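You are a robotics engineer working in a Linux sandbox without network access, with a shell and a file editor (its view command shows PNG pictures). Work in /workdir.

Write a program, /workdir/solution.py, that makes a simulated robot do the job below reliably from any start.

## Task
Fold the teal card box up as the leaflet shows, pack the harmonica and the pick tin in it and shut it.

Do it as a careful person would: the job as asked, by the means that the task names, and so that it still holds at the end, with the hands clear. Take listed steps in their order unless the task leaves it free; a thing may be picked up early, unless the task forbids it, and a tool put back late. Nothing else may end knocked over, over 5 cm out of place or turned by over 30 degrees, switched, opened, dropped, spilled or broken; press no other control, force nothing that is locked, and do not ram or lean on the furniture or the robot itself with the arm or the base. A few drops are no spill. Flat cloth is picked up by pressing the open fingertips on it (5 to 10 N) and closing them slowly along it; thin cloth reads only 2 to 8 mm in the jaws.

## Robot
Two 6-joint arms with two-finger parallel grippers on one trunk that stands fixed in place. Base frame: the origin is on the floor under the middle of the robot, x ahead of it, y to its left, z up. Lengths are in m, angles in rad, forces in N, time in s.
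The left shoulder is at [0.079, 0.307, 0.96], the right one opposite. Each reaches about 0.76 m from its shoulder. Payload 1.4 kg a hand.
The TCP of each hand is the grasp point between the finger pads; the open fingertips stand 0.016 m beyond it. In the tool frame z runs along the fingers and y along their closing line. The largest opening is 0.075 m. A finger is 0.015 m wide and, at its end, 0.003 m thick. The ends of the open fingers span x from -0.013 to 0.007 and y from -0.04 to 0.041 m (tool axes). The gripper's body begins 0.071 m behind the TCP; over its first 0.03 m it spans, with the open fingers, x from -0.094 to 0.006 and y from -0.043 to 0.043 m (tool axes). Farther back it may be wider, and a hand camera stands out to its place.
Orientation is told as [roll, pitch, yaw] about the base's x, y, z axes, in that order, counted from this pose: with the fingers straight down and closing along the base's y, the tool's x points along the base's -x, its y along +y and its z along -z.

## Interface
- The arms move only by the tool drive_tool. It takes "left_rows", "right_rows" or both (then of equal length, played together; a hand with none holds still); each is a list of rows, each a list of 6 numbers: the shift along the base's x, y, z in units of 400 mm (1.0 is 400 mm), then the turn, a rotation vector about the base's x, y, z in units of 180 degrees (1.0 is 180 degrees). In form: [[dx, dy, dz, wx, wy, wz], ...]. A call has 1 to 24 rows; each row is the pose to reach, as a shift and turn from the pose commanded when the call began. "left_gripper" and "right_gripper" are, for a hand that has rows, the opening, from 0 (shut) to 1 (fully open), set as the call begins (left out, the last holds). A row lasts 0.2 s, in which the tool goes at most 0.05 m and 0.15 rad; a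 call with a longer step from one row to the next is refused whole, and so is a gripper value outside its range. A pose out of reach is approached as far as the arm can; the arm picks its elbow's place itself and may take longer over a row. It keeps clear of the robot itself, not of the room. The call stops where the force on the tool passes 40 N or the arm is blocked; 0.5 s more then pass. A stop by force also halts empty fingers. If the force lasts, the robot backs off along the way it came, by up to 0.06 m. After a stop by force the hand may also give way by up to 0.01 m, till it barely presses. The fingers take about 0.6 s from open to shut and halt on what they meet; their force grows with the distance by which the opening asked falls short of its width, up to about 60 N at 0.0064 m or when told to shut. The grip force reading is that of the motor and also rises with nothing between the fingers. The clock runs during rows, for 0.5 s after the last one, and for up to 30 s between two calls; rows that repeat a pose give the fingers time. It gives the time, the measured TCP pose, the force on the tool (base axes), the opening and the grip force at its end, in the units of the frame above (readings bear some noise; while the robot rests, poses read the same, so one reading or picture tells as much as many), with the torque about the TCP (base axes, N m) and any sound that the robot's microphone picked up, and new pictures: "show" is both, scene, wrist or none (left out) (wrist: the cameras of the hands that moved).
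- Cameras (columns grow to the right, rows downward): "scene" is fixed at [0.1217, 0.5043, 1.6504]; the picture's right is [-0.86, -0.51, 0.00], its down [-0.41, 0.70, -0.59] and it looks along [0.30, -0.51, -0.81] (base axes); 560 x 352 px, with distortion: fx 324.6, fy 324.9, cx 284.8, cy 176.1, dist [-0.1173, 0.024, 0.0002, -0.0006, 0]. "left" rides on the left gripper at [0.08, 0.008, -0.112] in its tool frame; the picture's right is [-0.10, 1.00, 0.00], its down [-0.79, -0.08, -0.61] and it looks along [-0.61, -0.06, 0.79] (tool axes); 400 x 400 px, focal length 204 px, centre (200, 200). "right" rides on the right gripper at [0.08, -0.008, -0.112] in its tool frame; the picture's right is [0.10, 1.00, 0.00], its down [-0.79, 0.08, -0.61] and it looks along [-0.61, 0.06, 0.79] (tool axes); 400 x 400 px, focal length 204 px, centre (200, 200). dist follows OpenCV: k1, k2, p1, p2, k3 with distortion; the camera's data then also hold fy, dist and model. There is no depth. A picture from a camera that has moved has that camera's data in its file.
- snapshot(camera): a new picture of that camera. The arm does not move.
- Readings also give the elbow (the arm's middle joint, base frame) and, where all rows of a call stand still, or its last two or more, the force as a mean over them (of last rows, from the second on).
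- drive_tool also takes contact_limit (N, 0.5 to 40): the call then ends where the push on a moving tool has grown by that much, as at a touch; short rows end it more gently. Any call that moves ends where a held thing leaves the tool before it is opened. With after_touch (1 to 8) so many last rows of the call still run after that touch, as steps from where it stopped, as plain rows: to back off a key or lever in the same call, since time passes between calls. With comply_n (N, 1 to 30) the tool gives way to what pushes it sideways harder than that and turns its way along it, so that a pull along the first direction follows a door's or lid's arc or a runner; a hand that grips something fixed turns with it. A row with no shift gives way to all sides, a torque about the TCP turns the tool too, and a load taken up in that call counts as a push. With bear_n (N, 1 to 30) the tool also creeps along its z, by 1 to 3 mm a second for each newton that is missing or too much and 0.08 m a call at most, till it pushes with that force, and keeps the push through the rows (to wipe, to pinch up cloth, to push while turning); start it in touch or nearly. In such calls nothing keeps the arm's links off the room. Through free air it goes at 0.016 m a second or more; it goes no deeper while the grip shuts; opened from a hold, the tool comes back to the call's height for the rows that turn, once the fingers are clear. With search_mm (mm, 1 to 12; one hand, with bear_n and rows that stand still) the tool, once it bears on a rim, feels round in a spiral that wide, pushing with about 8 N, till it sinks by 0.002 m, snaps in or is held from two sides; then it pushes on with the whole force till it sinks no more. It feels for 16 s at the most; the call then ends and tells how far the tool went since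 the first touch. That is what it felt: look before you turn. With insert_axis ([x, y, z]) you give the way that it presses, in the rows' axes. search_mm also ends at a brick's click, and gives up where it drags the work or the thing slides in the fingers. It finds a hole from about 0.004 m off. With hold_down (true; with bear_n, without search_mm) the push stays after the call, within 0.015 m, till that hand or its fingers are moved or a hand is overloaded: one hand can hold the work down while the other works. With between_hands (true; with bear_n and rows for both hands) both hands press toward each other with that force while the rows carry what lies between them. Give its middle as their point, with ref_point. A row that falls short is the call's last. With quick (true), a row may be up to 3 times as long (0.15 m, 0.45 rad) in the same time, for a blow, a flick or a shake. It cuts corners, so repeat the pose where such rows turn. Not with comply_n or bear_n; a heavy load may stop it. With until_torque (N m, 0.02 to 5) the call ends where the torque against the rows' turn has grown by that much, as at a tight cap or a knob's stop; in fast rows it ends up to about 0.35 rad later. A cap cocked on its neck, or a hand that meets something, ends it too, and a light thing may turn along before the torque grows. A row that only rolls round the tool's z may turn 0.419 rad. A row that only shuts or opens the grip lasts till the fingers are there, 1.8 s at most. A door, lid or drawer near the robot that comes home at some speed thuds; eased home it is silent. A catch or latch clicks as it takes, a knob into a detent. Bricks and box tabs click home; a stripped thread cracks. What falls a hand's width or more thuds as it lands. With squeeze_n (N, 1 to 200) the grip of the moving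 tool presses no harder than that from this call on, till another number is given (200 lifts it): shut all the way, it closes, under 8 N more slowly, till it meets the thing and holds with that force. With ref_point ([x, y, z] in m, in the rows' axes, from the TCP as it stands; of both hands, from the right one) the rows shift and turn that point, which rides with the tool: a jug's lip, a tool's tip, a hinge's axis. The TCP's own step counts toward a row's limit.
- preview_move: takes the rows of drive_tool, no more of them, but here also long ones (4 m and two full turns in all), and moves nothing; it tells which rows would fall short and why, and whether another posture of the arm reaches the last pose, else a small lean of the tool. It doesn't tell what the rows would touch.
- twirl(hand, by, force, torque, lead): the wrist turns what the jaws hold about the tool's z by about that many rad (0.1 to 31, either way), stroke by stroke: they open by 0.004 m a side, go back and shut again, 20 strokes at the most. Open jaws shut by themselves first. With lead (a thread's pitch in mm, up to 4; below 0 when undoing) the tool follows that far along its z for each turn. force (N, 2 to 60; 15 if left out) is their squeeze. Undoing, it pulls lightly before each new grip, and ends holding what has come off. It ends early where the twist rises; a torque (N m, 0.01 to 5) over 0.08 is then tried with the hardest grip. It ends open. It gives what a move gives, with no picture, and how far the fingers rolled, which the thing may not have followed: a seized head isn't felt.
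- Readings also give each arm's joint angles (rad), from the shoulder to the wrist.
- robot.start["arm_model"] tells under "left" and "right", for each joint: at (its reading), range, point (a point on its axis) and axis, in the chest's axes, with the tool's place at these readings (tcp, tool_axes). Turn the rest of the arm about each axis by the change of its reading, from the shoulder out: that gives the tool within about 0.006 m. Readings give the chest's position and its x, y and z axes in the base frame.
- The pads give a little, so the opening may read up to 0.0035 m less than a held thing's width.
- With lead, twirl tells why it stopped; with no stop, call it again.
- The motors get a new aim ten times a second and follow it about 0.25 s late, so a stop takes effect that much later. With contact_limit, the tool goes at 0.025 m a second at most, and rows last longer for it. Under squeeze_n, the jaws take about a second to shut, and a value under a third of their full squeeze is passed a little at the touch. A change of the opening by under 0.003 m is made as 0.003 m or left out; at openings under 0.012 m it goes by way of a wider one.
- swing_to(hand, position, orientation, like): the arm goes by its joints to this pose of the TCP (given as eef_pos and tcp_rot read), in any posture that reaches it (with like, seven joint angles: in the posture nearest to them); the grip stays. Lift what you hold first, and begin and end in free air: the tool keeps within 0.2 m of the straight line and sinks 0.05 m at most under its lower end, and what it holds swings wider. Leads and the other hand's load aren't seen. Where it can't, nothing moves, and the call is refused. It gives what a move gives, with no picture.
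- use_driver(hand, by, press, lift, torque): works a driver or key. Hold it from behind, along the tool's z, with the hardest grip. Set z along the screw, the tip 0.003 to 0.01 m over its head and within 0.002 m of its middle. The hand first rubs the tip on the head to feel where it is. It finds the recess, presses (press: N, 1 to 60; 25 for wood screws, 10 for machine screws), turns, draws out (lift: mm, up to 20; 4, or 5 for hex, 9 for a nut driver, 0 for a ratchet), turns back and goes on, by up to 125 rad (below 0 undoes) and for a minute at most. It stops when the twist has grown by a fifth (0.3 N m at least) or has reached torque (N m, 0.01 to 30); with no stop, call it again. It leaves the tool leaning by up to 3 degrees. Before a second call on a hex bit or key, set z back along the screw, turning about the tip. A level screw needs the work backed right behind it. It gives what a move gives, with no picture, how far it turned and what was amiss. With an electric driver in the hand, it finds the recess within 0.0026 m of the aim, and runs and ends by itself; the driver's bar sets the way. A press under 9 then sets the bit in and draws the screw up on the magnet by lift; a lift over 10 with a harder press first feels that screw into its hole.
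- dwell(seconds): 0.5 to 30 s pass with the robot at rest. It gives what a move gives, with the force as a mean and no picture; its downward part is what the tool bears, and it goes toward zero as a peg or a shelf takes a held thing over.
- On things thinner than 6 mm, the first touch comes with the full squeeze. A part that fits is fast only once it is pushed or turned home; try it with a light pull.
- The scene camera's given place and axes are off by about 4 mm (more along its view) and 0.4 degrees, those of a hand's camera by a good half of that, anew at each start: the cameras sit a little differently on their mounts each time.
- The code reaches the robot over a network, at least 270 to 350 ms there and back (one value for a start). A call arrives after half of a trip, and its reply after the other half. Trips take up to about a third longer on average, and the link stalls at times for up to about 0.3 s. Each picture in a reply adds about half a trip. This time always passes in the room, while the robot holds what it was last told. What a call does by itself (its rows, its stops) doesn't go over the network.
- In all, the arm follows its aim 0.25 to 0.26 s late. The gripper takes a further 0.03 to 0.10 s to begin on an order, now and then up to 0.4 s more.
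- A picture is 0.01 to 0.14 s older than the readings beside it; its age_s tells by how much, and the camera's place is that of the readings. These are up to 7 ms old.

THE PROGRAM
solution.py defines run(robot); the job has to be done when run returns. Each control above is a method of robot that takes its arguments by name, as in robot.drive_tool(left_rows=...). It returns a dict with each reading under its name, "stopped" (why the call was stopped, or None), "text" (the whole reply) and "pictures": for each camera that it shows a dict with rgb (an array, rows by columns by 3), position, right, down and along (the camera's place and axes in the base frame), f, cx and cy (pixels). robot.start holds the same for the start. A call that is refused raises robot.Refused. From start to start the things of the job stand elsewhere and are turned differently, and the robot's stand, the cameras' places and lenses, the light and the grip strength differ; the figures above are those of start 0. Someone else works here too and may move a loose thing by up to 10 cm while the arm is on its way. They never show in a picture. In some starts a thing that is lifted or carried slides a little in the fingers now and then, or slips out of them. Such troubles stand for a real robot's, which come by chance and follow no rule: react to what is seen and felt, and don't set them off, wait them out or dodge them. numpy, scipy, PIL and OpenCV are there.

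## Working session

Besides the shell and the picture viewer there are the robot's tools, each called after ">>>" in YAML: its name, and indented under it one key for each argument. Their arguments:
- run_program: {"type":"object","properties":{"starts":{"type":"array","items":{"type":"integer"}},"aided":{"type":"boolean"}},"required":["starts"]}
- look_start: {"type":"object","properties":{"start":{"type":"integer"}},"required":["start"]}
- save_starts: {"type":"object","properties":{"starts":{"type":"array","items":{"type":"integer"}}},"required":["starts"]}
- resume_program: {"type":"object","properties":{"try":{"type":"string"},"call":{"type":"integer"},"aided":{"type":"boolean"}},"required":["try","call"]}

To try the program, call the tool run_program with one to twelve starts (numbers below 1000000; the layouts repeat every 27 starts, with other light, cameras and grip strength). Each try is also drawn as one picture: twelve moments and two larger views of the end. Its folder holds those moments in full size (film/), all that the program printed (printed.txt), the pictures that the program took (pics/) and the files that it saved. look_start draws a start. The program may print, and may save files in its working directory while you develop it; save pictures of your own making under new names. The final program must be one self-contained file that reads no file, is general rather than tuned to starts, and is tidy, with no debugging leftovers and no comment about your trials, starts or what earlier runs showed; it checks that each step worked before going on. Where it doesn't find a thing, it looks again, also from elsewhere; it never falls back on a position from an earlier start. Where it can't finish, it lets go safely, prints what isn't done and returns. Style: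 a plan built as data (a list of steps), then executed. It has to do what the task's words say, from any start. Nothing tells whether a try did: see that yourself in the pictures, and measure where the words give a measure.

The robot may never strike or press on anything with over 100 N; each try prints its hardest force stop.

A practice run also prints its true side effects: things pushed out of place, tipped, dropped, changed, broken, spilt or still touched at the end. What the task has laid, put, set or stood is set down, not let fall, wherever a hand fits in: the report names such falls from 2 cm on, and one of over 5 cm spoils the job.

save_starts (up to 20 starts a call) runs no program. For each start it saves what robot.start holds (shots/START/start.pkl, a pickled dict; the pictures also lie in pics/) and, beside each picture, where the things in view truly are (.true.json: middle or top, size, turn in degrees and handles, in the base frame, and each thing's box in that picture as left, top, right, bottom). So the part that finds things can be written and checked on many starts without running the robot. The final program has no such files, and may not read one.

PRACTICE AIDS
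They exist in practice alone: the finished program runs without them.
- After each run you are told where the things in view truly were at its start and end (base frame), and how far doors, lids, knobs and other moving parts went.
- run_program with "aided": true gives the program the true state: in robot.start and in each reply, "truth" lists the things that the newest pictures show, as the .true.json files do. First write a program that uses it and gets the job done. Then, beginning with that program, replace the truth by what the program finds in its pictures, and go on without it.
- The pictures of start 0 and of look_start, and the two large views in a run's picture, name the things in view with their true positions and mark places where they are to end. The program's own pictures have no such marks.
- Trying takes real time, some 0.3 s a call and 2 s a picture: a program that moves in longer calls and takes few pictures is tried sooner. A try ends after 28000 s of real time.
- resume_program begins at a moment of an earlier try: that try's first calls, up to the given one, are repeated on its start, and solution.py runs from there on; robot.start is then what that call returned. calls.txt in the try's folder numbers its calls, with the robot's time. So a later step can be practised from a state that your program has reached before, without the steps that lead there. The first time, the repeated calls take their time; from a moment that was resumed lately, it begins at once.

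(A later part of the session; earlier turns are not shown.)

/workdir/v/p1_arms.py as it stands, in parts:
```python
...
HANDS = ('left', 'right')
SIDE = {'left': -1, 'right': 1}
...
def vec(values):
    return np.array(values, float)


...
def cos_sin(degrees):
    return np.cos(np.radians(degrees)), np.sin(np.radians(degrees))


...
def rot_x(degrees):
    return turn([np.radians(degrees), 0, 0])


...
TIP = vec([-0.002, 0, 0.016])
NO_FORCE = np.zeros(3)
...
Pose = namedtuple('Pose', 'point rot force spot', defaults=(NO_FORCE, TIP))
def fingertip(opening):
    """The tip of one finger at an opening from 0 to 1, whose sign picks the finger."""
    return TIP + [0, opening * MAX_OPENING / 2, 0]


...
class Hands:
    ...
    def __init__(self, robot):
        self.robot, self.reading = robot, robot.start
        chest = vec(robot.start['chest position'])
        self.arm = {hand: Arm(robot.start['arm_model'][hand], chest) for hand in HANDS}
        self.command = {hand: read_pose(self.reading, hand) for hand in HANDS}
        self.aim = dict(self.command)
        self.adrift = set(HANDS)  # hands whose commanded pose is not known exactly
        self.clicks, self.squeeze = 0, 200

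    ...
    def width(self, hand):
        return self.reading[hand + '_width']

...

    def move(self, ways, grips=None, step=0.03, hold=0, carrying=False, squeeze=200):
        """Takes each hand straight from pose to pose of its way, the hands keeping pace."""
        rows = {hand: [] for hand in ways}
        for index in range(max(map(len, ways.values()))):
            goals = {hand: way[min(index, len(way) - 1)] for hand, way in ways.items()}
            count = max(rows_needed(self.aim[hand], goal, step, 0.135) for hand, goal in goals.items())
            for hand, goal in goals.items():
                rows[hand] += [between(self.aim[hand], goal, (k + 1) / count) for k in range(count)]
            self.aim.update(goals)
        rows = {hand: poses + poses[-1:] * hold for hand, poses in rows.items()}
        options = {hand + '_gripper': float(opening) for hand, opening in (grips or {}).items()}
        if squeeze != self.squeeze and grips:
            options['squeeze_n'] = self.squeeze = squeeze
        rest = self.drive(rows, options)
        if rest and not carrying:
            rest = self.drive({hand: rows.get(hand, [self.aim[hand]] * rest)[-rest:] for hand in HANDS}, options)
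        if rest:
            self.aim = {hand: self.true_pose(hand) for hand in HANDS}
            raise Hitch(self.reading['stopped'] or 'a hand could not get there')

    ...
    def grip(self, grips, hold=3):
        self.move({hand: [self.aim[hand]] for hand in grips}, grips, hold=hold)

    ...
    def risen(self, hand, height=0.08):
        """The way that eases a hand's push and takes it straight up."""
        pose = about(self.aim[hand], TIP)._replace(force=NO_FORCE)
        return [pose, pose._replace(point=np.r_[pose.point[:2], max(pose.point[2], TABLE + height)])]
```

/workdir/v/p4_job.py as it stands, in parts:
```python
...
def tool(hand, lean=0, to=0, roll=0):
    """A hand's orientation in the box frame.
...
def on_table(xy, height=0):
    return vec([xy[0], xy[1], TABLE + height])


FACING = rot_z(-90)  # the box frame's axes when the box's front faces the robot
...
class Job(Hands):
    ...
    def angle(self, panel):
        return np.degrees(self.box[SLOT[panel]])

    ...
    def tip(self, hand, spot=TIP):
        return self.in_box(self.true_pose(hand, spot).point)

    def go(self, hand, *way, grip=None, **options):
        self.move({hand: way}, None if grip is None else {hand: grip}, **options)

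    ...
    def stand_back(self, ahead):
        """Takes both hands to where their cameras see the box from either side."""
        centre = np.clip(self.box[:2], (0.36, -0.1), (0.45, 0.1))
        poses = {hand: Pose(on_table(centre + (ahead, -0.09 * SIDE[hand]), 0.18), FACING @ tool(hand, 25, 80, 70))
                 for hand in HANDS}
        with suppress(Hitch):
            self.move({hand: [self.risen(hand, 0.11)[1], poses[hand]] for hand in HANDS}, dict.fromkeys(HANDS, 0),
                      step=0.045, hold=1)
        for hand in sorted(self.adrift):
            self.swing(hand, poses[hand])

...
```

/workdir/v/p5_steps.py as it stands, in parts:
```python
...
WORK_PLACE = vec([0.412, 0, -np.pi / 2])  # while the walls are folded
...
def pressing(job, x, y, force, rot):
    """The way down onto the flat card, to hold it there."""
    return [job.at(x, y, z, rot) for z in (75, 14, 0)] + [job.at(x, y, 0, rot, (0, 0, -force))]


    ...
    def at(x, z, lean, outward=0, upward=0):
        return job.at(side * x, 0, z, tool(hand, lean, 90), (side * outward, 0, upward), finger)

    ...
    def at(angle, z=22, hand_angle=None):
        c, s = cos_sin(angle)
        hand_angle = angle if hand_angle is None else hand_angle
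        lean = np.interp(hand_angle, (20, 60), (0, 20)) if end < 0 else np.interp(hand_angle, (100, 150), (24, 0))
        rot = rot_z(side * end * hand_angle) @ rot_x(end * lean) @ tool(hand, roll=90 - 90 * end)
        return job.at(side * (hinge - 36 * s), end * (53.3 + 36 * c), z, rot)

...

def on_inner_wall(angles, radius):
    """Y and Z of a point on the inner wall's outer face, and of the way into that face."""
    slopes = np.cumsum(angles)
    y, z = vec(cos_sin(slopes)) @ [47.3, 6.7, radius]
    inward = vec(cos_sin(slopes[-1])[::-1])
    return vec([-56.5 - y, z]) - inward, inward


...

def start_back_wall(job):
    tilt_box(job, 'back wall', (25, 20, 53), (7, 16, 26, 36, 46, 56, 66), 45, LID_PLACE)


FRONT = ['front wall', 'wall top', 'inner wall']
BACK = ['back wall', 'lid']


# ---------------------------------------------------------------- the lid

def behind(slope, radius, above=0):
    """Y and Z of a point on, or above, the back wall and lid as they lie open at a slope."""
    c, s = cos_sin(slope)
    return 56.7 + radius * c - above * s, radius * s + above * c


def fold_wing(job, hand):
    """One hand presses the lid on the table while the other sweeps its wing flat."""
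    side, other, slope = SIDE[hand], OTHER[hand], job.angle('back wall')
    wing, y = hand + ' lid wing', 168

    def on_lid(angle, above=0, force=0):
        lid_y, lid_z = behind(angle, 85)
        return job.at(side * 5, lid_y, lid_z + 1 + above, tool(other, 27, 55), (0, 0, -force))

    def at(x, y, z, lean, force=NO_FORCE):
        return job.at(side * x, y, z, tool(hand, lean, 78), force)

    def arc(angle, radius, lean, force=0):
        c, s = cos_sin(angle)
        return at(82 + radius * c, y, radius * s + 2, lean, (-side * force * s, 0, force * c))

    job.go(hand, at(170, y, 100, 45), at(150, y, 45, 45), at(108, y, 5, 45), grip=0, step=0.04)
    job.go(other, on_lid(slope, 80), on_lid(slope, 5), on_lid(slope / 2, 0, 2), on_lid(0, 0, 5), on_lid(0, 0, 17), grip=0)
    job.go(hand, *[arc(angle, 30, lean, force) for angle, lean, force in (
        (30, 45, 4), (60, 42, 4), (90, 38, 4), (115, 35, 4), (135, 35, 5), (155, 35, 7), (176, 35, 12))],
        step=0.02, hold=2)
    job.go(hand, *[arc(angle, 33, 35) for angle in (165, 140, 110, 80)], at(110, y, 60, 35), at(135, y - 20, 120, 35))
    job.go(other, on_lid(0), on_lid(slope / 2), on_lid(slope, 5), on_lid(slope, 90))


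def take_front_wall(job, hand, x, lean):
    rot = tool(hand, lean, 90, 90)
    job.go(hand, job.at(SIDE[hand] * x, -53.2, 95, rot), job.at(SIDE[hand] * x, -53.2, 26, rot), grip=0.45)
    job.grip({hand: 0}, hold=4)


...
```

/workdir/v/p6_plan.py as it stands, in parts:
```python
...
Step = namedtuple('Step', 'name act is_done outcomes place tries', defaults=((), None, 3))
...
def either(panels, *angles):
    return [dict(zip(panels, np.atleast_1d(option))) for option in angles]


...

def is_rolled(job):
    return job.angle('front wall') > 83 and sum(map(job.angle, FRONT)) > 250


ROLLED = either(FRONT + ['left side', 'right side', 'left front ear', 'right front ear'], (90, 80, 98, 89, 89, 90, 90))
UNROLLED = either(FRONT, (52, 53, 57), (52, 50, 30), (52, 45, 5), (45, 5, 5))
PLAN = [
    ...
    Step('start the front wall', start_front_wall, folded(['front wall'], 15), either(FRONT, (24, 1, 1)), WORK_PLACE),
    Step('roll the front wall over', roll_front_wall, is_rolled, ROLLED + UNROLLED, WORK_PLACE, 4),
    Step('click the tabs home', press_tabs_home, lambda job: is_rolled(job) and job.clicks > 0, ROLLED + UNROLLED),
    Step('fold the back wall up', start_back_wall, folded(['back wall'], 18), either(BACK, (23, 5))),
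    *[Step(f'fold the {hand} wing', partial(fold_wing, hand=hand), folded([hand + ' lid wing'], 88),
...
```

```bash
cd /workdir; grep -B12 -A5 -m1 click runs/065_start3/log.txt | cut -c1-170; echo; grep -B9 -A5 -m1 click runs/040_start3/log.txt | cut -c1-170; echo; cut -c1-170 runs/070_start13/log.txt | head -40; grep -h "TRUE.*iw=10" runs/06[89]*/log.txt | cut -c1-140
```

```text
#171 323s r 27,-37,5 aim 16,-23,23 f 0,0,-8 w37.6 | 
      spy (397,-11,-92.0) rs=89 ls=89 rfe=90 lfe=90 fw=89 wt=90 iw=53 
#173 326s r 27,-41,4 aim 16,-29,17 f 0,0,-6 w29.7 | 
      spy (402,-11,-92.0) rs=89 rfe=90 lfe=90 fw=88 wt=84 iw=72 
#175 328s r 25,-44,5 aim 16,-38,13 f 0,0,-4 w19.8 |  stopped in row 2 (right hand): the held thing left the tool; the commanded pose is now the measured one
      spy (407,-10,-92.0) rs=88 rfe=90 lfe=90 fw=89 wt=80 iw=87 
#177 330s l -130,-32,108 aim -130,-30,110 f 0,0,0 w0.0 | r 25,-44,4 aim 16,-38,13 f 0,0,-4 w19.8 | 
      spy (407,-10,-92.0) rs=88 rfe=90 lfe=90 fw=89 wt=80 iw=87 
#180 332s r 22,-49,5 aim 16,-45,11 f 0,0,-3 w14.0 |  stopped in row 3 (right hand): the held thing left the tool; the commanded pose is now the measured one
      spy (412,-8,-91.0) rs=88 rfe=90 lfe=90 fw=90 wt=74 iw=104 
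#182 333s l -129,-31,109 aim -130,-30,110 f 0,0,0 w0.0 | r 23,-48,5 aim 16,-45,11 f 0,0,-3 w14.0 | 
      spy (411,-8,-91.0) rs=88 rfe=90 fw=90 wt=75 iw=104 
#185 337s l -68,-58,46 aim -62,-55,48 f 0,0,-10 w0.0 |  heard: click, click
      spy (411,-8,-91.0) rs=89 rfe=90 fw=90 wt=81 iw=98 
#187 339s l -69,-59,44 aim -62,-55,48 f 0,0,-20 w0.0 | 
      spy (411,-8,-91.0) rs=89 ls=89 rfe=90 fw=90 wt=86 iw=93 
#189 342s r 25,-65,5 aim 23,-55,5 f 0,0,-3 w59.4 | 
      spy (412,-7,-90.0) rs=89 ls=89 rfe=90 fw=90 wt=87 iw=92 

#207 snap right
   T fw=90 iw=100 rfe=90 wt=78 lfe=90 rs=90 rbe=83 ls=89 lbe=85 ([0.413, -0.039, 0.752], -86.0, 0)
     tip [ 14. -46.   5.]
== pinch done at call 207
  !! hands 13 1 [-134.   -7.  -84.]
#208 l -63,-53,50 e -1,-0,0 F -2,-5,1 w0.0 
#209 snap right
   T fw=90 iw=100 rfe=90 wt=79 lfe=90 ls=89 rs=90 lbe=85 rbe=83 ([0.413, -0.039, 0.752], -86.0, 0)
     tip [ 14. -46.   5.]
#210 l -66,-53,46 e 23,15,34 F -1,-1,10 w0.0  heard: click, click
#211 snap right
   T fw=90 iw=98 rfe=90 wt=81 lfe=90 ls=89 rs=90 lbe=85 rbe=83 ([0.413, -0.039, 0.752], -86.0, 0)
     tip [ 14. -46.   5.]
#212 l -67,-54,44 e 51,32,62 F -0,-1,20 w0.0 
#213 snap right

== [236] roll the front wall over and lock it (real 0s)
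#237 496s l -30,18,-3 aim -26,20,0 f 0,0,-18 w0.0 | r 18,-168,95 aim 16,-168,95 f 0,0,0 w0.0 | 
      spy (421,-1,-90.0) rfe=83 lfe=84 
#240 501s r 14,-74,91 aim 16,-72,89 f 0,1,0 w0.0 | 
      spy (421,-1,-90.0) fw=78 wt=7 iw=6 
#242 503s r 14,-77,90 aim 16,-75,88 f 0,0,0 w53.9 | 
      spy (421,-1,-90.0) fw=79 wt=6 iw=5 
#244 505s r 17,-88,83 aim 16,-84,86 f 0,0,0 w53.9 | 
      spy (421,-1,-90.0) fw=70 wt=4 
  !! {'hands': '21@15/17'}
#246 510s r 17,-24,58 aim 16,-14,50 f 0,0,-3 w53.6 | 
      spy (421,-1,-90.0) ls=83 rfe=109 lfe=106 fw=92 wt=57 iw=24 
  !! {'hands': '16@3/14'}
#248 514s l -131,-31,108 aim -130,-30,110 f 0,0,0 w0.0 | 
      spy (421,-1,-90.0) ls=84 rfe=106 lfe=106 fw=92 wt=60 iw=24 
#250 516s r 17,-24,52 aim 16,-14,41 f 0,0,-7 w50.5 | 
      spy (421,-1,-90.0) ls=85 rfe=104 lfe=104 fw=91 wt=59 iw=34 
#252 518s r 24,-31,17 aim 16,-17,32 f 0,0,-8 w44.9 | 
      spy (408,-5,-91.0) rs=90 ls=90 rfe=90 lfe=90 rbe=84 fw=90 wt=96 iw=33 
#254 521s r 26,-39,9 aim 16,-23,23 f 0,0,-8 w36.2 |  stopped in row 3 (right hand): the held thing left the tool; the commanded pose is now the measured one
      spy (408,-8,-92.0) rs=90 ls=90 rfe=90 lfe=90 rbe=84 fw=90 wt=97 iw=47 
#256 522s l -129,-31,108 aim -130,-30,110 f 0,0,0 w0.0 | r 29,-40,6 aim 16,-23,23 f 0,0,-8 w36.0 | 
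      spy (408,-9,-92.0) rs=90 ls=90 rfe=90 lfe=90 rbe=84 fw=90 wt=97 iw=48 
#259 525s r 29,-44,5 aim 16,-29,17 f 0,0,-6 w29.0 | 
      spy (410,-9,-92.0) rs=90 ls=90 rfe=90 lfe=90 rbe=84 fw=90 wt=97 iw=58 
#261 528s r 26,-44,7 aim 16,-38,13 f 0,0,-4 w20.6 |  stopped in row 3 (right hand): the held thing left the tool; the commanded pose is now the measured one
      spy (424,-6,-91.0) rs=90 ls=90 rfe=90 lfe=90 rbe=83 fw=90 wt=70 iw=106 
#263 529s l -130,-30,108 aim -130,-30,110 f 0,0,0 w0.0 | r 25,-45,6 aim 16,-38,13 f 0,0,-4 w20.6 | 
      spy (424,-6,-91.0) rs=90 ls=90 rfe=90 lfe=90 rbe=83 fw=90 wt=70 iw=106 
  !! {'hands': '17@3/8'}
#266 533s l -70,-66,40 aim -62,-62,48 f 0,0,-7 w0.0 | 
      spy (424,-6,-91.0) rs=90 ls=90 rfe=90 lfe=90 rbe=83 fw=90 wt=70 iw=106 
#268 536s r 25,-55,6 aim 25,-61,6 f 0,0,-4 w10.7 | 
      spy (424,-6,-91.0) rs=90 ls=90 rfe=90 lfe=90 rbe=83 fw=90 wt=70 iw=108 
#270 538s l -72,-68,37 aim -62,-62,48 f 0,0,-20 w0.0 | 
      spy (424,-6,-91.0) rs=90 ls=90 rfe=90 lfe=90 rbe=83 fw=90 wt=70 iw=108 
#272 541s r 27,-73,7 aim 25,-61,6 f 0,0,-4 w60.0 | 
      spy (426,-5,-90.0) rs=90 ls=90 rfe=90 lfe=90 rbe=83 fw=90 wt=70 iw=108 
#274 544s l -64,-63,86 aim -62,-62,90 f 0,0,0 w0.0 | r 24,-65,88 aim 25,-61,90 f 0,0,0 w60.3 | 
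      spy (427,-4,-90.0) rs=90 ls=90 rfe=90 lfe=90 rbe=83 fw=90 wt=70 iw=108 
   TRUE (472,-52,-97.0) rs=88 ls=88 rfe=90 lfe=90 rbe=78 lbe=68 fw=90 wt=70 iw=106  
   TRUE (421,17,-92.0) rs=88 ls=88 rfe=90 lfe=90 rbe=83 lbe=83 fw=90 wt=70 iw=106  
   TRUE (440,0,-92.0) rs=88 ls=88 rfe=90 lfe=90 rbe=84 lbe=79 fw=90 wt=70 iw=105  
```

```bash
cd /workdir; python3 - <<'E'
s=open('v/p5_steps.py').read()
old=s[s.index("def on_inner_wall"):s.index("def start_back_wall")]
new='''FRONT = ['front wall', 'wall top', 'inner wall']
ROLL_X, ROLL_OPENING = 21, 0.72
LEVEL = (90, 75, 15)  # the angles at which the inner wall lies level over the ears


def on_inner_wall(job, angles, force=0, gap=0, opening=ROLL_OPENING):
    """The right hand with one finger on the inner wall's outer face, the other out in front."""
    slopes = np.cumsum(angles)
    y, z = vec(cos_sin(slopes)) @ [47.3, 6.7, 36]
    inward = vec(cos_sin(slopes[-1])[::-1])
    tilt, lean = np.interp(slopes[-1], (150, 185), (24, 0)), np.interp(slopes[-1], (150, 200), (30, 24))
    return job.at(ROLL_X, *[-56.5 - y, z] - (1 + gap) * inward, rot_x(tilt) @ tool('right', lean, 90, 90),
                  (0, *force * inward), fingertip(-opening))


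def push_inner_wall(job):
    """Holds the base, raises the front wall and pushes the inner wall over until it is about level."""
    rot, angles = tool('right', 42, 88, 90), vec([job.angle(panel) for panel in FRONT])

    def arc(angle, radius, force=0, spot=TIP):
        c, s = cos_sin(angle)
        return job.at(ROLL_X, -56.5 - radius * c, radius * s, rot, (0, force * s, force * c), spot)

    job.move({'left': pressing(job, -32, 20, 18, tool('left', 24, 100, 58)),
              'right': [job.at(90, -150, 115, rot), job.at(ROLL_X, -168, 95, rot)]}, dict.fromkeys(HANDS, 0))
    if sum(angles) < 60:
        job.go('right', job.at(ROLL_X, -166, 16, rot), arc(14, 98, 2), arc(30, 92, 3), arc(50, 88, 2), arc(70, 88, 1),
               arc(80, 90, 1), step=0.025)
        job.go('right', arc(78, 90, spot=fingertip(-ROLL_OPENING)), grip=ROLL_OPENING)
        angles = vec([72, 5, 5])
    upright = [90, *angles[1:]]
    job.go('right', on_inner_wall(job, angles, gap=5), grip=ROLL_OPENING)
    job.go('right', *[on_inner_wall(job, way, 1) for way in np.linspace(angles, upright, 3)],
           *[on_inner_wall(job, way, 3.5) for way in np.linspace(upright, LEVEL, 6)[1:]], step=0.01, hold=1)


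def crease_and_leave(job):
    job.go('right', on_inner_wall(job, LEVEL, 10), step=0.01, hold=4)
    job.go('right', on_inner_wall(job, LEVEL), on_inner_wall(job, (90, 50, 5)), on_inner_wall(job, (65, 45, 5), gap=8))
    job.go('right', *job.risen('right', 0.12))
    job.go('left', *job.risen('left'))


def crease_wall_top(job):
    push_inner_wall(job)
    crease_and_leave(job)


def press_tabs_home(job):
    """While the right hand pinches the walls together, the left presses on their top until the tabs click."""
    rot, clicks, y = tool('left', 35, 90), job.clicks, job.tip('right')[1]
    for shift in (4, 11, -3):
        job.go('left', *[job.at(x, y + shift, z, rot) for x, z in ((-76, 72), (-62, 56), (-62, 49))], step=0.02)
        for force in (10, 20):
            if job.tip('left')[2] > 41:
                job.go('left', job.at(-62, y + shift, 48, rot, (0, 0, -force)), step=0.015, hold=2)
        job.go('left', job.at(-62, y + shift, 48, rot), job.at(-76, y + shift, 72, rot))
        if job.clicks > clicks:
            break


def lock_front_wall(job):
    """Rolls the inner wall down over the ears, pinches it to the front wall and presses its tabs home."""
    beside = job.at(-130, -30, 110, tool('left', 35, 90))
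    if is_rolled(job):
        job.go('left', beside, grip=0)
        take_front_wall(job, 'right', ROLL_X, 24)
    else:
        push_inner_wall(job)
        if job.tip('right', fingertip(-ROLL_OPENING))[2] > 55:
            return crease_and_leave(job)
        holding = tool('left', 24, 100, 58)
        job.go('left', job.at(-32, 20, 0, holding), job.at(-42, 22, 14, holding), job.at(-72, 22, 58, holding), beside)
        for fold, force, opening in ((10, 7, 0.68), (25, 7, 0.6), (42, 6, 0.5), (55, 5, 0.4), (70, 4, 0.28)):
            pose = on_inner_wall(job, (90, 92, fold), opening=opening)
            job.go('right', pose._replace(force=vec([0, 0, -force])), grip=opening, hold=2)
        pose = on_inner_wall(job, (90, 92, 85), opening=0.14)
        job.go('right', pose._replace(force=vec([0, 0, -3])), grip=0, squeeze=30, hold=6)
    if job.width('right') > 0.005:
        press_tabs_home(job)
    job.go('right', job.aim['right']._replace(force=NO_FORCE))
    job.grip({'right': 1})
    job.go('right', *job.risen('right', 0.09))


def is_rolled(job):
    return job.angle('front wall') > 83 and sum(map(job.angle, FRONT)) > 250


'''
s=s.replace(old,new).replace("FRONT = ['front wall', 'wall top', 'inner wall']\nBACK","BACK")
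open('v/p5_steps.py','w').write(s)
s=open('v/p6_plan.py').read()
old=s[s.index("def is_rolled"):s.index("ROLLED = ")]
s=s.replace(old,'''def is_creased(job):
    return job.angle('front wall') > 40 and job.angle('wall top') + job.angle('inner wall') > 30


def is_locked(job):
    return is_rolled(job) and job.clicks > 0


''')
old=s[s.index("    Step('roll the front wall over'"):s.index("    Step('fold the back wall up'")]
s=s.replace(old,'''    Step('fold the wall top over', crease_wall_top, is_creased, either(FRONT, (52, 42, 8), (45, 5, 5)), WORK_PLACE),
    Step('lock the inner wall', lock_front_wall, is_locked, ROLLED + UNROLLED, WORK_PLACE, 5),
''').replace("(90, 80, 98, 89, 89, 90, 90)","(90, 87, 92, 89, 89, 90, 90)").replace("(52, 53, 57), (52, 50, 30), (52, 45, 5), (45, 5, 5)","(52, 50, 58), (52, 48, 30), (52, 45, 5)")
open('v/p6_plan.py','w').write(s)
s=open('v/p4_job.py').read()
s=s.replace("""        poses = {hand: Pose(on_table(centre + (ahead, -0.09 * SIDE[hand]), 0.18), FACING @ tool(hand, 25, 80, 70))
                 for hand in HANDS}""","""        poses = {hand: Pose(on_table(centre + (ahead, 0) - SIDE[hand] * vec([0.03, 0.09]), 0.18),
                            FACING @ tool(hand, 25, 80, 70)) for hand in HANDS}""")
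open('v/p4_job.py','w').write(s)
E
v/mk "resume='auto',first='wall top over',spy=['wall top','inner wall'],stop='back wall up',tries=2"
```

```text
(no output)
```

>>> resume_program:
  try: "071_start6"
  call: 156
  aided: true

```text
start 6: the program ran to its end; ended at 478 s after 130 calls; force stops 0; side effects: none; picture: runs/074_start6/film.png
truly, at the start (base frame, m): teal card box middle [0.507, -0.113, 0.751], turned -114.0 degrees; harmonica middle [0.522, 0.142, 0.76], turned -154.0 degrees; teal card box inside top [0.509, -0.114, 0.753], turned -114.0 degrees; pick tin middle [0.544, -0.314, 0.759], turned -92.0 degrees; teal card box right front ear middle [0.386, -0.179, 0.751], turned to -0.0 degrees (shut 90.0, open 0.0); teal card box right side middle [0.461, -0.214, 0.751], turned to -0.0 degrees (shut 90.0, open 0.0)
truly, at the end (base frame, m): teal card box middle [0.408, 0.002, 0.752], turned -91.0 degrees; harmonica middle [0.441, 0.279, 0.76], turned 180.0 degrees; teal card box inside top [0.41, 0.002, 0.753], turned -91.0 degrees; pick tin middle [0.544, -0.314, 0.759], turned -92.0 degrees; teal card box right side middle [0.407, -0.085, 0.775], turned to 88.7 degrees (shut 90.0, open 0.0); teal card box left back ear middle [0.466, 0.062, 0.776], turned to 80.9 degrees (shut 90.0, open 0.0); teal card box left side middle [0.409, 0.089, 0.775], turned to 88.7 degrees (shut 90.0, open 0.0); teal card box wall top middle [0.355, 0.003, 0.799], turned to 77.7 degrees (shut 90.0, open 0.0); teal card box right back ear middle [0.463, -0.059, 0.776], turned to 84.0 degrees (shut 90.0, open 0.0); teal card box inner wall middle [0.358, 0.003, 0.777], turned to 101.2 degrees (shut 90.0, open 0.0); teal card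 box front wall middle [0.351, 0.003, 0.775], turned to 89.5 degrees (shut 90.0, open 0.0); teal card box left lid wing middle [0.567, 0.099, 0.752], turned to 0.1 degrees (shut 90.0, open 0.0); teal card box back wall middle [0.488, 0.001, 0.752], turned to -0.1 degrees (shut 90.0, open 0.0); teal card box lid middle [0.563, 0.0, 0.752], turned to -0.0 degrees (shut 90.0, open 0.0); teal card box right lid wing middle [0.565, -0.099, 0.752], turned to 0.0 degrees (shut 90.0, open 0.0); teal card box lid flap middle [0.634, 0.0, 0.752], turned to 0.0 degrees (shut 90.0, open 0.0)
truly, parts that move: teal card box right front ear turns from 90 (shut) to 0 (open) degrees: -0 at the start, -0 to 112.8 on the way, 89.6 at the end; teal card box right side turns from 90 (shut) to 0 (open) degrees: -0 at the start, -0 to 90.6 on the way, 88.7 at the end; teal card box right back ear turns from 90 (shut) to 0 (open) degrees: 84.5 at the start, 84 to 84.5 on the way, 84 at the end; teal card box left side turns from 90 (shut) to 0 (open) degrees: 83.4 at the start, 82 to 90.6 on the way, 88.7 at the end; teal card box left back ear turns from 90 (shut) to 0 (open) degrees: 81 at the start, 80.9 to 81 on the way, 80.9 at the end; teal card box left front ear turns from 90 (shut) to 0 (open) degrees: 82.8 at the start, 82.8 to 114.1 on the way, 89.6 at the end; teal card box back wall turns from 90 (shut) to 0 (open) degrees: -0.1 at the start, -0.2 to 0.2 on the way, -0.1 at the end; teal card box front wall turns from 90 (shut) to 0 (open) degrees: 24.1 at the start, 24.1 to 92.8 on the way, 89.5 at the end
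FAILED lock the inner wall
```

```bash
cd /workdir; v/L 074 . 150 | sed -n '10,70p'
```

```text
#164 326s r 24,-89,81 aim 21,-84,86 f 0,0,0 w53.6 | 
      spy (412,3,-90.0) fw=68 
#166 331s r 25,-23,58 aim 21,-14,50 f 0,0,-4 w53.6 | 
      spy (412,3,-90.0) rs=83 rfe=112 lfe=113 fw=93 wt=64 iw=14 
#168 333s r 25,-23,54 aim 21,-14,50 f 0,0,-10 w53.6 | 
      spy (412,3,-90.0) rs=85 rfe=113 lfe=114 fw=92 wt=68 iw=17 
#170 336s r 20,-67,85 aim 21,-67,86 f 0,0,0 w53.6 | 
      spy (412,3,-90.0) rs=86 ls=85 fw=63 wt=44 iw=6 
#172 338s r 21,-93,117 aim 21,-92,120 f 0,0,0 w53.6 | 
      spy (412,3,-90.0) rs=86 ls=85 lfe=84 fw=52 wt=38 iw=5 
#174 341s l -33,19,76 aim -32,20,80 f 0,0,0 w0.0 | 
      spy (412,3,-90.0) rs=86 ls=85 lfe=84 fw=52 wt=38 iw=5 
#176 344s l -89,60,174 aim -90,60,180 f 0,0,0 w0.0 | r 92,-0,180 aim 90,-0,180 f 0,0,0 w0.0 | 
      spy (412,3,-90.0) rs=86 ls=85 lfe=84 fw=52 wt=38 iw=5 
   TRUE (412,3,-90.0) rs=86 ls=85 rfe=84 lfe=84 rbe=84 lbe=81 fw=52 wt=38 iw=5  
   err (-1.5,-2.8,-0.1) [3.7s] share 0.90
== [180] lock the inner wall (real 49s)
#181 352s l -35,21,-1 aim -32,20,0 f 0,0,-18 w0.0 | r 21,-171,94 aim 21,-168,95 f 0,0,0 w0.0 | 
      spy (412,3,-90.0) lfe=84 iw=5 
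#184 355s r 23,-88,80 aim 21,-88,81 f 0,0,0 w54.0 | 
      spy (412,3,-90.0) lfe=84 iw=5 
#186 359s r 22,-18,50 aim 21,-14,50 f -0,0,-3 w54.0 | 
      spy (412,3,-90.0) rs=88 ls=88 rfe=97 lfe=97 fw=91 wt=80 iw=15 
  !! {'hands': '21@3/14'}
#188 364s l -130,-30,106 aim -130,-30,110 f 0,0,0 w0.0 | 
      spy (412,3,-90.0) rs=88 ls=88 rfe=97 lfe=97 fw=91 wt=81 iw=14 
#190 366s r 23,-21,35 aim 21,-14,41 f 0,0,-7 w50.8 | 
      spy (411,3,-90.0) rs=90 ls=90 rfe=93 lfe=93 fw=91 wt=98 iw=20 
#192 368s r 24,-23,26 aim 21,-17,32 f 0,0,-7 w44.8 | 
      spy (409,2,-90.0) rs=90 ls=90 rfe=91 lfe=91 fw=91 wt=98 iw=30 
#194 370s r 24,-28,19 aim 21,-23,23 f 0,0,-6 w36.0 | 
      spy (405,2,-91.0) rs=91 ls=91 rfe=90 lfe=90 fw=90 wt=98 iw=40 
#196 372s r 25,-34,18 aim 21,-29,17 f 0,0,-5 w28.8 | 
      spy (407,2,-90.0) rs=91 ls=91 rfe=90 lfe=90 fw=90 wt=98 iw=51 
#198 374s r 24,-41,17 aim 21,-38,13 f 0,0,-4 w22.0 | 
      spy (408,2,-90.0) rs=89 ls=89 rfe=90 lfe=90 fw=90 wt=92 iw=68 
#200 377s r 23,-50,16 aim 21,-47,11 f 0,0,-3 w8.8 | 
      spy (410,2,-90.0) rs=88 ls=88 rfe=90 lfe=90 fw=90 wt=72 iw=108 
#202 380s l -61,-51,52 aim -62,-52,49 f 0,0,0 w0.0 | 
      spy (410,2,-90.0) rs=88 ls=88 rfe=90 lfe=90 fw=90 wt=72 iw=108 
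#204 382s l -63,-51,48 aim -62,-52,48 f 0,0,-10 w0.0 | 
      spy (410,2,-90.0) rs=88 ls=88 rfe=90 lfe=90 rbe=84 fw=90 wt=72 iw=108 
#206 385s l -64,-52,46 aim -62,-52,48 f 0,0,-20 w0.0 | 
      spy (410,2,-90.0) rs=88 ls=88 rfe=90 lfe=90 rbe=84 fw=90 wt=73 iw=107 
#208 387s l -76,-54,68 aim -76,-52,72 f 0,0,0 w0.0 | 
      spy (410,2,-90.0) rs=88 ls=88 rfe=90 lfe=90 rbe=84 fw=90 wt=74 iw=107 
#210 389s l -61,-45,51 aim -62,-45,49 f 0,0,0 w0.0 | 
      spy (410,2,-90.0) rs=88 ls=88 rfe=90 lfe=90 rbe=84 fw=90 wt=74 iw=107 
#212 392s l -65,-43,46 aim -62,-45,48 f 0,0,-10 w0.0 | 
      spy (410,2,-90.0) rs=88 ls=88 rfe=90 lfe=90 rbe=84 fw=90 wt=74 iw=107 
#214 394s l -64,-45,45 aim -62,-45,48 f 0,0,-20 w0.0 | 
      spy (410,2,-90.0) rs=88 ls=88 rfe=90 lfe=90 rbe=84 fw=90 wt=74 iw=106 
#216 396s l -75,-48,67 aim -76,-45,72 f 0,0,0 w0.0 | 
      spy (410,2,-90.0) rs=89 ls=89 rfe=90 lfe=90 rbe=84 fw=90 wt=75 iw=105 
#218 398s l -61,-58,51 aim -62,-59,49 f 0,0,0 w0.0 | 
      spy (410,2,-90.0) rs=89 ls=89 rfe=90 lfe=90 rbe=84 fw=90 wt=75 iw=106 
#220 401s l -63,-59,48 aim -62,-59,48 f 0,0,-10 w0.0 | 
      spy (410,2,-90.0) rs=89 ls=89 rfe=90 lfe=90 rbe=84 fw=90 wt=75 iw=105 
#222 403s l -64,-59,46 aim -62,-59,48 f 0,0,-20 w0.0 | 
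      spy (410,2,-90.0) rs=89 ls=89 rfe=90 lfe=90 rbe=84 fw=90 wt=75 iw=105 
#224 405s l -75,-61,68 aim -76,-59,72 f 0,0,0 w0.0 | 
```

```bash
cd /workdir; python3 - <<'E'
s=open('v/p5_steps.py').read()
s=s.replace("grip=0, squeeze=30, hold=6)","grip=0, hold=4)")
s=s.replace("""        press_tabs_home(job)
    job.go('right', job.aim""","""        job.grip({'right': 0.165})
        press_tabs_home(job)
    job.go('right', job.aim""")
s=s.replace("While the right hand pinches the walls together,","While the right hand keeps the walls together,")
open('v/p5_steps.py','w').write(s)
s=open('v/p1_arms.py').read()
s=s.replace(", carrying=False, squeeze=200):",", carrying=False):").replace("""        if squeeze != self.squeeze and grips:
            options['squeeze_n'] = self.squeeze = squeeze
""","").replace("self.clicks, self.squeeze = 0, 200","self.clicks = 0")
open('v/p1_arms.py','w').write(s)
E
v/mk "resume='auto',spy=['inner wall'],stop='pack the harm',tries=2"
```

```text
(no output)
```

>>> resume_program:
  try: "074_start6"
  call: 180
  aided: true

```text
start 6: the program ran to its end; ended at 479 s after 108 calls; force stops 0; side effects: none; picture: runs/075_start6/film.png
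truly, at the start (base frame, m): teal card box middle [0.507, -0.113, 0.751], turned -114.0 degrees; harmonica middle [0.522, 0.142, 0.76], turned -154.0 degrees; teal card box inside top [0.509, -0.114, 0.753], turned -114.0 degrees; pick tin middle [0.544, -0.314, 0.759], turned -92.0 degrees; teal card box right front ear middle [0.386, -0.179, 0.751], turned to -0.0 degrees (shut 90.0, open 0.0); teal card box right side middle [0.461, -0.214, 0.751], turned to -0.0 degrees (shut 90.0, open 0.0)
truly, at the end (base frame, m): teal card box middle [0.409, 0.009, 0.751], turned -91.0 degrees; harmonica middle [0.441, 0.279, 0.76], turned 180.0 degrees; teal card box inside top [0.411, 0.009, 0.753], turned -91.0 degrees; pick tin middle [0.544, -0.314, 0.759], turned -92.0 degrees; teal card box right side middle [0.408, -0.079, 0.775], turned to 87.0 degrees (shut 90.0, open 0.0); teal card box left back ear middle [0.467, 0.07, 0.776], turned to 80.9 degrees (shut 90.0, open 0.0); teal card box right front ear middle [0.353, -0.049, 0.777], turned to 85.1 degrees (shut 90.0, open 0.0); teal card box left side middle [0.41, 0.096, 0.775], turned to 87.0 degrees (shut 90.0, open 0.0); teal card box right back ear middle [0.464, -0.053, 0.776], turned to 83.8 degrees (shut 90.0, open 0.0); teal card box inner wall middle [0.349, 0.009, 0.8], turned to 61.9 degrees (shut 90.0, open 0.0); teal card box wall top middle [0.325, 0.009, 0.792], turned to 54.9 degrees (shut 90.0, open 0.0); teal card box left front ear middle [0.354, 0.068, 0.777], turned to 85.1 degrees (shut 90.0, open 0.0); teal card box front wall middle [0.338, 0.009, 0.77], turned to 52.5 degrees (shut 90.0, open 0.0); teal card box back wall middle [0.489, 0.008, 0.752], turned to 0.0 degrees (shut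 90.0, open 0.0); teal card box left lid wing middle [0.568, 0.106, 0.752], turned to 0.1 degrees (shut 90.0, open 0.0); teal card box lid middle [0.564, 0.007, 0.752], turned to -0.0 degrees (shut 90.0, open 0.0)
truly, parts that move: teal card box right front ear turns from 90 (shut) to 0 (open) degrees: -0 at the start, -0 to 112.8 on the way, 85.1 at the end; teal card box right side turns from 90 (shut) to 0 (open) degrees: -0 at the start, -0 to 90.6 on the way, 87 at the end; teal card box right back ear turns from 90 (shut) to 0 (open) degrees: 84.5 at the start, 83.8 to 84.5 on the way, 83.8 at the end; teal card box left side turns from 90 (shut) to 0 (open) degrees: 83.4 at the start, 82 to 90.6 on the way, 87 at the end; teal card box left back ear turns from 90 (shut) to 0 (open) degrees: 81 at the start, 80.9 to 81 on the way, 80.9 at the end; teal card box left front ear turns from 90 (shut) to 0 (open) degrees: 82.8 at the start, 82.8 to 114.1 on the way, 85.1 at the end; teal card box back wall turns from 90 (shut) to 0 (open) degrees: -0.1 at the start, -1 to 0.2 on the way, 0 at the end; teal card box front wall turns from 90 (shut) to 0 (open) degrees: 24.1 at the start, 24.1 to 92.8 on the way, 52.5 at the end
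FAILED lock the inner wall
```

```bash
cd /workdir; v/L 075 . 150 | sed -n '18,44p'; v/L 075 'TRUE|==|err|SPOT|PRINT|FAIL|!!|stopped|REFU' 170 | tail -40
```

```text
      spy (405,2,-91.0) rs=91 ls=91 rfe=90 lfe=90 fw=90 wt=98 iw=41 
#196 369s r 25,-34,17 aim 21,-29,17 f 0,0,-5 w29.2 | 
      spy (407,2,-91.0) rs=91 ls=91 rfe=90 lfe=90 fw=90 wt=98 iw=50 
#198 371s r 24,-40,17 aim 21,-38,13 f 0,0,-4 w23.2 | 
      spy (409,2,-91.0) rs=90 ls=90 rfe=90 lfe=90 fw=90 wt=96 iw=61 
#200 374s r 21,-42,17 aim 21,-47,11 f 0,0,-3 w8.4 | 
      spy (419,5,-91.0) rs=88 ls=88 rfe=90 lfe=90 rbe=84 fw=90 wt=72 iw=108 2
#202 376s r 25,-48,8 aim 21,-47,11 f 0,0,-3 w12.4 | 
      spy (413,5,-91.0) rs=88 ls=88 rfe=90 lfe=90 rbe=84 fw=90 wt=71 iw=107 
#204 379s l -60,-47,51 aim -62,-50,49 f 0,0,0 w0.0 | 
      spy (413,5,-91.0) rs=88 ls=88 rfe=90 lfe=90 rbe=84 fw=90 wt=71 iw=107 
#206 382s l -62,-47,48 aim -62,-50,48 f 0,0,-10 w0.0 | 
      spy (413,5,-91.0) rs=88 ls=88 rfe=90 lfe=90 rbe=84 fw=90 wt=71 iw=107 
#208 384s l -63,-48,46 aim -62,-50,48 f 0,0,-20 w0.0 | 
      spy (413,5,-91.0) rs=88 ls=88 rfe=90 lfe=90 rbe=84 fw=90 wt=71 iw=107 
#210 386s l -74,-54,69 aim -76,-50,72 f 0,0,0 w0.0 | 
      spy (412,5,-91.0) rs=88 ls=88 rfe=90 lfe=90 rbe=84 fw=90 wt=70 iw=107 
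#212 388s l -62,-42,51 aim -62,-43,49 f 0,0,0 w0.0 | 
      spy (412,5,-91.0) rs=88 ls=88 rfe=90 lfe=90 rbe=84 fw=90 wt=70 iw=107 
#214 391s l -65,-42,47 aim -62,-43,48 f 0,0,-10 w0.0 | 
      spy (412,5,-91.0) rs=88 ls=88 rfe=90 lfe=90 rbe=84 fw=90 wt=71 iw=107 
#216 393s l -65,-43,45 aim -62,-43,48 f 0,0,-20 w0.0 | 
      spy (412,5,-91.0) rs=88 ls=88 rfe=90 lfe=90 rbe=84 fw=90 wt=71 iw=107 
#218 395s l -75,-47,67 aim -76,-43,72 f 0,0,0 w0.0 | 
      spy (410,6,-90.0) rs=88 ls=88 rfe=90 lfe=90 rbe=84 fw=90 wt=70 iw=107 
#220 398s l -61,-56,51 aim -62,-57,49 f 0,0,0 w0.0 | 
      spy (410,6,-90.0) rs=88 ls=88 rfe=90 lfe=90 rbe=84 fw=90 wt=70 iw=107 
##### /workdir/runs/075_start6
== [180] lock the inner wall (real 0s)
  !! {'hands': '21@3/14'}
   TRUE (411,7,-91.0) rs=88 ls=88 rfe=90 lfe=90 rbe=84 lbe=81 fw=90 wt=70 iw=106  
   err (-2.3,-3.8,0.3) lfe-8 wt+18 iw-18 [1.9s] share 0.94
== [238] lock the inner wall (real 123s)
   TRUE (409,9,-91.0) rs=87 ls=87 rfe=85 lfe=85 rbe=84 lbe=81 fw=53 wt=55 iw=62  
   err (-1.7,-3.5,0.3) rfe+5 wt-4 iw+6 [3.5s] share 0.93
FAILED lock the inner wall
PRINT FAILED lock the inner wall
```

```bash
cd /workdir; python3 - <<'E'
s=open('v/p5_steps.py').read()
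s=s.replace("""        job.grip({'right': 0.165})
        press_tabs_home(job)""","""        press_tabs_home(job)""")
old=s[s.index("def press_tabs_home"):s.index("def lock_front_wall")]
s=s.replace(old,'''def press_tabs_home(job):
    """The right hand's pinch holds the tabs over their slots, and eases while the left presses on the wall top."""
    rot, clicks = tool('left', 35, 90), job.clicks
    for shift in (4, 11, -3):
        job.grip({'right': 0})
        y = job.tip('right')[1] + shift
        job.go('left', *[job.at(x, y, z, rot) for x, z in ((-76, 72), (-62, 56), (-62, 49))], step=0.02)
        for force in (10, 22):
            if job.tip('left')[2] > 41:
                job.go('left', job.at(-62, y, 48, rot, (0, 0, -force)), step=0.015, hold=2)
        job.grip({'right': 0.165})
        job.go('left', job.at(-62, y, 48, rot), job.at(-76, y, 72, rot))
        if job.clicks > clicks:
            break


''')
open('v/p5_steps.py','w').write(s)
E
v/mk "resume='auto',spy=['inner wall'],stop='pack the harm',tries=2"
```

```text
(no output)
```

>>> resume_program:
  try: "074_start6"
  call: 180
  aided: true

```text
start 6: the program ran to its end; ended at 518 s after 88 calls; force stops 0; side effects: none; picture: runs/076_start6/film.png
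truly, at the start (base frame, m): teal card box middle [0.507, -0.113, 0.751], turned -114.0 degrees; harmonica middle [0.522, 0.142, 0.76], turned -154.0 degrees; teal card box inside top [0.509, -0.114, 0.753], turned -114.0 degrees; pick tin middle [0.544, -0.314, 0.759], turned -92.0 degrees; teal card box right front ear middle [0.386, -0.179, 0.751], turned to -0.0 degrees (shut 90.0, open 0.0); teal card box right side middle [0.461, -0.214, 0.751], turned to -0.0 degrees (shut 90.0, open 0.0)
truly, at the end (base frame, m): teal card box middle [0.355, 0.001, 0.751], turned -90.0 degrees; harmonica middle [0.441, 0.279, 0.76], turned 180.0 degrees; teal card box inside top [0.356, 0.001, 0.753], turned -90.0 degrees; pick tin middle [0.544, -0.314, 0.759], turned -92.0 degrees; teal card box left lid wing middle [0.482, 0.081, 0.826], turned to 93.5 degrees (shut 90.0, open 0.0); teal card box right side middle [0.354, -0.086, 0.775], turned to 89.1 degrees (shut 90.0, open 0.0); teal card box lid flap middle [0.528, 0.0, 0.862], turned to 60.4 degrees (shut 90.0, open 0.0); teal card box right lid wing middle [0.481, -0.08, 0.826], turned to 93.6 degrees (shut 90.0, open 0.0); teal card box left back ear middle [0.41, 0.061, 0.775], turned to 85.4 degrees (shut 90.0, open 0.0); teal card box right back ear middle [0.41, -0.06, 0.775], turned to 84.6 degrees (shut 90.0, open 0.0); teal card box left side middle [0.355, 0.088, 0.775], turned to 89.1 degrees (shut 90.0, open 0.0); teal card box wall top middle [0.301, 0.001, 0.799], turned to 86.9 degrees (shut 90.0, open 0.0); teal card box lid middle [0.49, 0.0, 0.811], turned to 0.4 degrees (shut 90.0, open 0.0); teal card box inner wall middle [0.305, 0.001, 0.776], turned to 92.2 degrees (shut 90.0, open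 0.0); teal card box front wall middle [0.298, 0.001, 0.775], turned to 89.4 degrees (shut 90.0, open 0.0); teal card box back wall middle [0.43, 0.001, 0.766], turned to 37.2 degrees (shut 90.0, open 0.0)
truly, parts that move: teal card box right front ear turns from 90 (shut) to 0 (open) degrees: -0 at the start, -0 to 97.4 on the way, 89.6 at the end; teal card box right side turns from 90 (shut) to 0 (open) degrees: -0 at the start, -0 to 90.6 on the way, 89.1 at the end; teal card box left back ear turns from 90 (shut) to 0 (open) degrees: 81 at the start, 80.9 to 86.8 on the way, 85.4 at the end; teal card box left side turns from 90 (shut) to 0 (open) degrees: 85.2 at the start, 85.2 to 90.6 on the way, 89.1 at the end; teal card box inner wall turns from 90 (shut) to 0 (open) degrees: 4.9 at the start, 4.9 to 109.3 on the way, 92.2 at the end; teal card box right back ear turns from 90 (shut) to 0 (open) degrees: 84.5 at the start, 83.9 to 88.9 on the way, 84.6 at the end; teal card box wall top turns from 90 (shut) to 0 (open) degrees: 38.5 at the start, 38.5 to 98.5 on the way, 86.9 at the end; teal card box left front ear turns from 90 (shut) to 0 (open) degrees: 83.7 at the start, 83.7 to 97.4 on the way, 89.6 at the end
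```

```bash
cd /workdir; v/L 076 . 150 | sed -n '23,42p'; v/L 076 'TRUE|==|err|SPOT|PRINT|FAIL|!!|stopped|REFU' 170 | tail -40
```

```text
#200 374s r 23,-46,15 aim 21,-47,11 f 0,0,-3 w8.4 | 
      spy (415,3,-90.0) rs=88 ls=88 rfe=90 lfe=90 rbe=84 fw=90 wt=71 iw=109 1
#202 376s r 23,-46,15 aim 21,-47,11 f 0,0,-3 w8.4 | 
      spy (415,3,-90.0) rs=88 ls=88 rfe=90 lfe=90 rbe=84 fw=90 wt=71 iw=109 1
#204 379s l -61,-45,51 aim -62,-47,49 f 0,0,0 w0.0 | 
      spy (415,3,-90.0) rs=88 ls=88 rfe=90 lfe=90 rbe=84 fw=90 wt=71 iw=109 1
#206 381s l -63,-45,48 aim -62,-47,48 f 0,0,-10 w0.0 | 
      spy (415,3,-90.0) rs=88 ls=88 rfe=90 lfe=90 rbe=84 fw=90 wt=71 iw=109 1
#208 384s l -64,-47,45 aim -62,-47,48 f 0,0,-22 w0.0 | 
      spy (415,3,-90.0) rs=88 ls=88 rfe=90 lfe=90 rbe=84 fw=90 wt=71 iw=109 1
#210 386s r 25,-49,12 aim 21,-47,11 f 0,0,-3 w12.4 |  heard: click, click
      spy (414,3,-91.0) rs=89 ls=89 rfe=90 lfe=90 rbe=84 fw=90 wt=89 iw=92 1
#212 388s l -76,-50,69 aim -76,-47,72 f 0,0,0 w0.0 | 
      spy (413,3,-91.0) rs=89 ls=89 rfe=90 lfe=90 rbe=84 fw=89 wt=88 iw=91 
#214 390s r 21,-48,13 aim 21,-47,11 f 0,0,0 w12.4 | 
      spy (413,3,-91.0) rs=89 ls=89 rfe=90 lfe=90 rbe=84 fw=89 wt=88 iw=91 
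#216 393s r 20,-46,13 aim 21,-47,11 f 0,0,0 w74.4 | 
      spy (413,3,-91.0) rs=89 ls=89 rfe=90 lfe=90 rbe=84 fw=89 wt=88 iw=91 
#218 395s r 22,-54,87 aim 21,-52,90 f 0,0,0 w74.4 | 
      spy (413,3,-91.0) rs=89 ls=89 rfe=90 lfe=90 rbe=84 fw=89 wt=88 iw=91 
##### /workdir/runs/076_start6
== [180] lock the inner wall (real 0s)
  !! {'hands': '21@3/14'}
   TRUE (413,3,-91.0) rs=89 ls=89 rfe=90 lfe=90 rbe=84 lbe=81 fw=89 wt=88 iw=91  
   err (-2.3,-3.8,-0.2) rbe+3 iw-3 [3.3s] share 0.87
== [224] fold the back wall up (real 110s)
   TRUE (368,3,-90.0) rs=89 ls=89 rfe=90 lfe=90 rbe=84 lbe=85 fw=89 wt=88 iw=91 bw=24  
   err (-1.3,-2.9,-0.2) rbe+3 lbe-3 fw-3 wt+3 iw-4 [0.8s] share 0.88
== [233] fold the left wing (real 156s)
   TRUE (365,1,-90.0) rs=89 ls=89 rfe=90 lfe=90 rbe=84 lbe=85 fw=89 wt=88 iw=91 bw=23 llw=94  
   err (-1.9,-2.5,0.0) rbe+3 lbe-4 fw-4 wt+9 iw-10 [6.7s] share 0.86
== [241] fold the right wing (real 188s)
   TRUE (357,2,-89.0) rs=89 ls=89 rfe=90 rbe=84 lbe=85 fw=89 wt=88 iw=91 bw=23 rlw=94 llw=94  
   err (-1.3,-1.7,0.0) lbe-4 fw-3 wt+10 iw-10 [1.3s] share 0.91
== [249] fold the lid flap (real 217s)
   TRUE (355,1,-90.0) rs=89 ls=89 rfe=90 rbe=85 lbe=85 fw=89 wt=87 iw=92 lf=60 rlw=94 llw=94  
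   err (-2.1,-2.4,-0.4) wt+11 iw-12 lf+3 [1.8s] share 0.89
```

```bash
cd /workdir; v/mk ""
```

```text
(no output)
```

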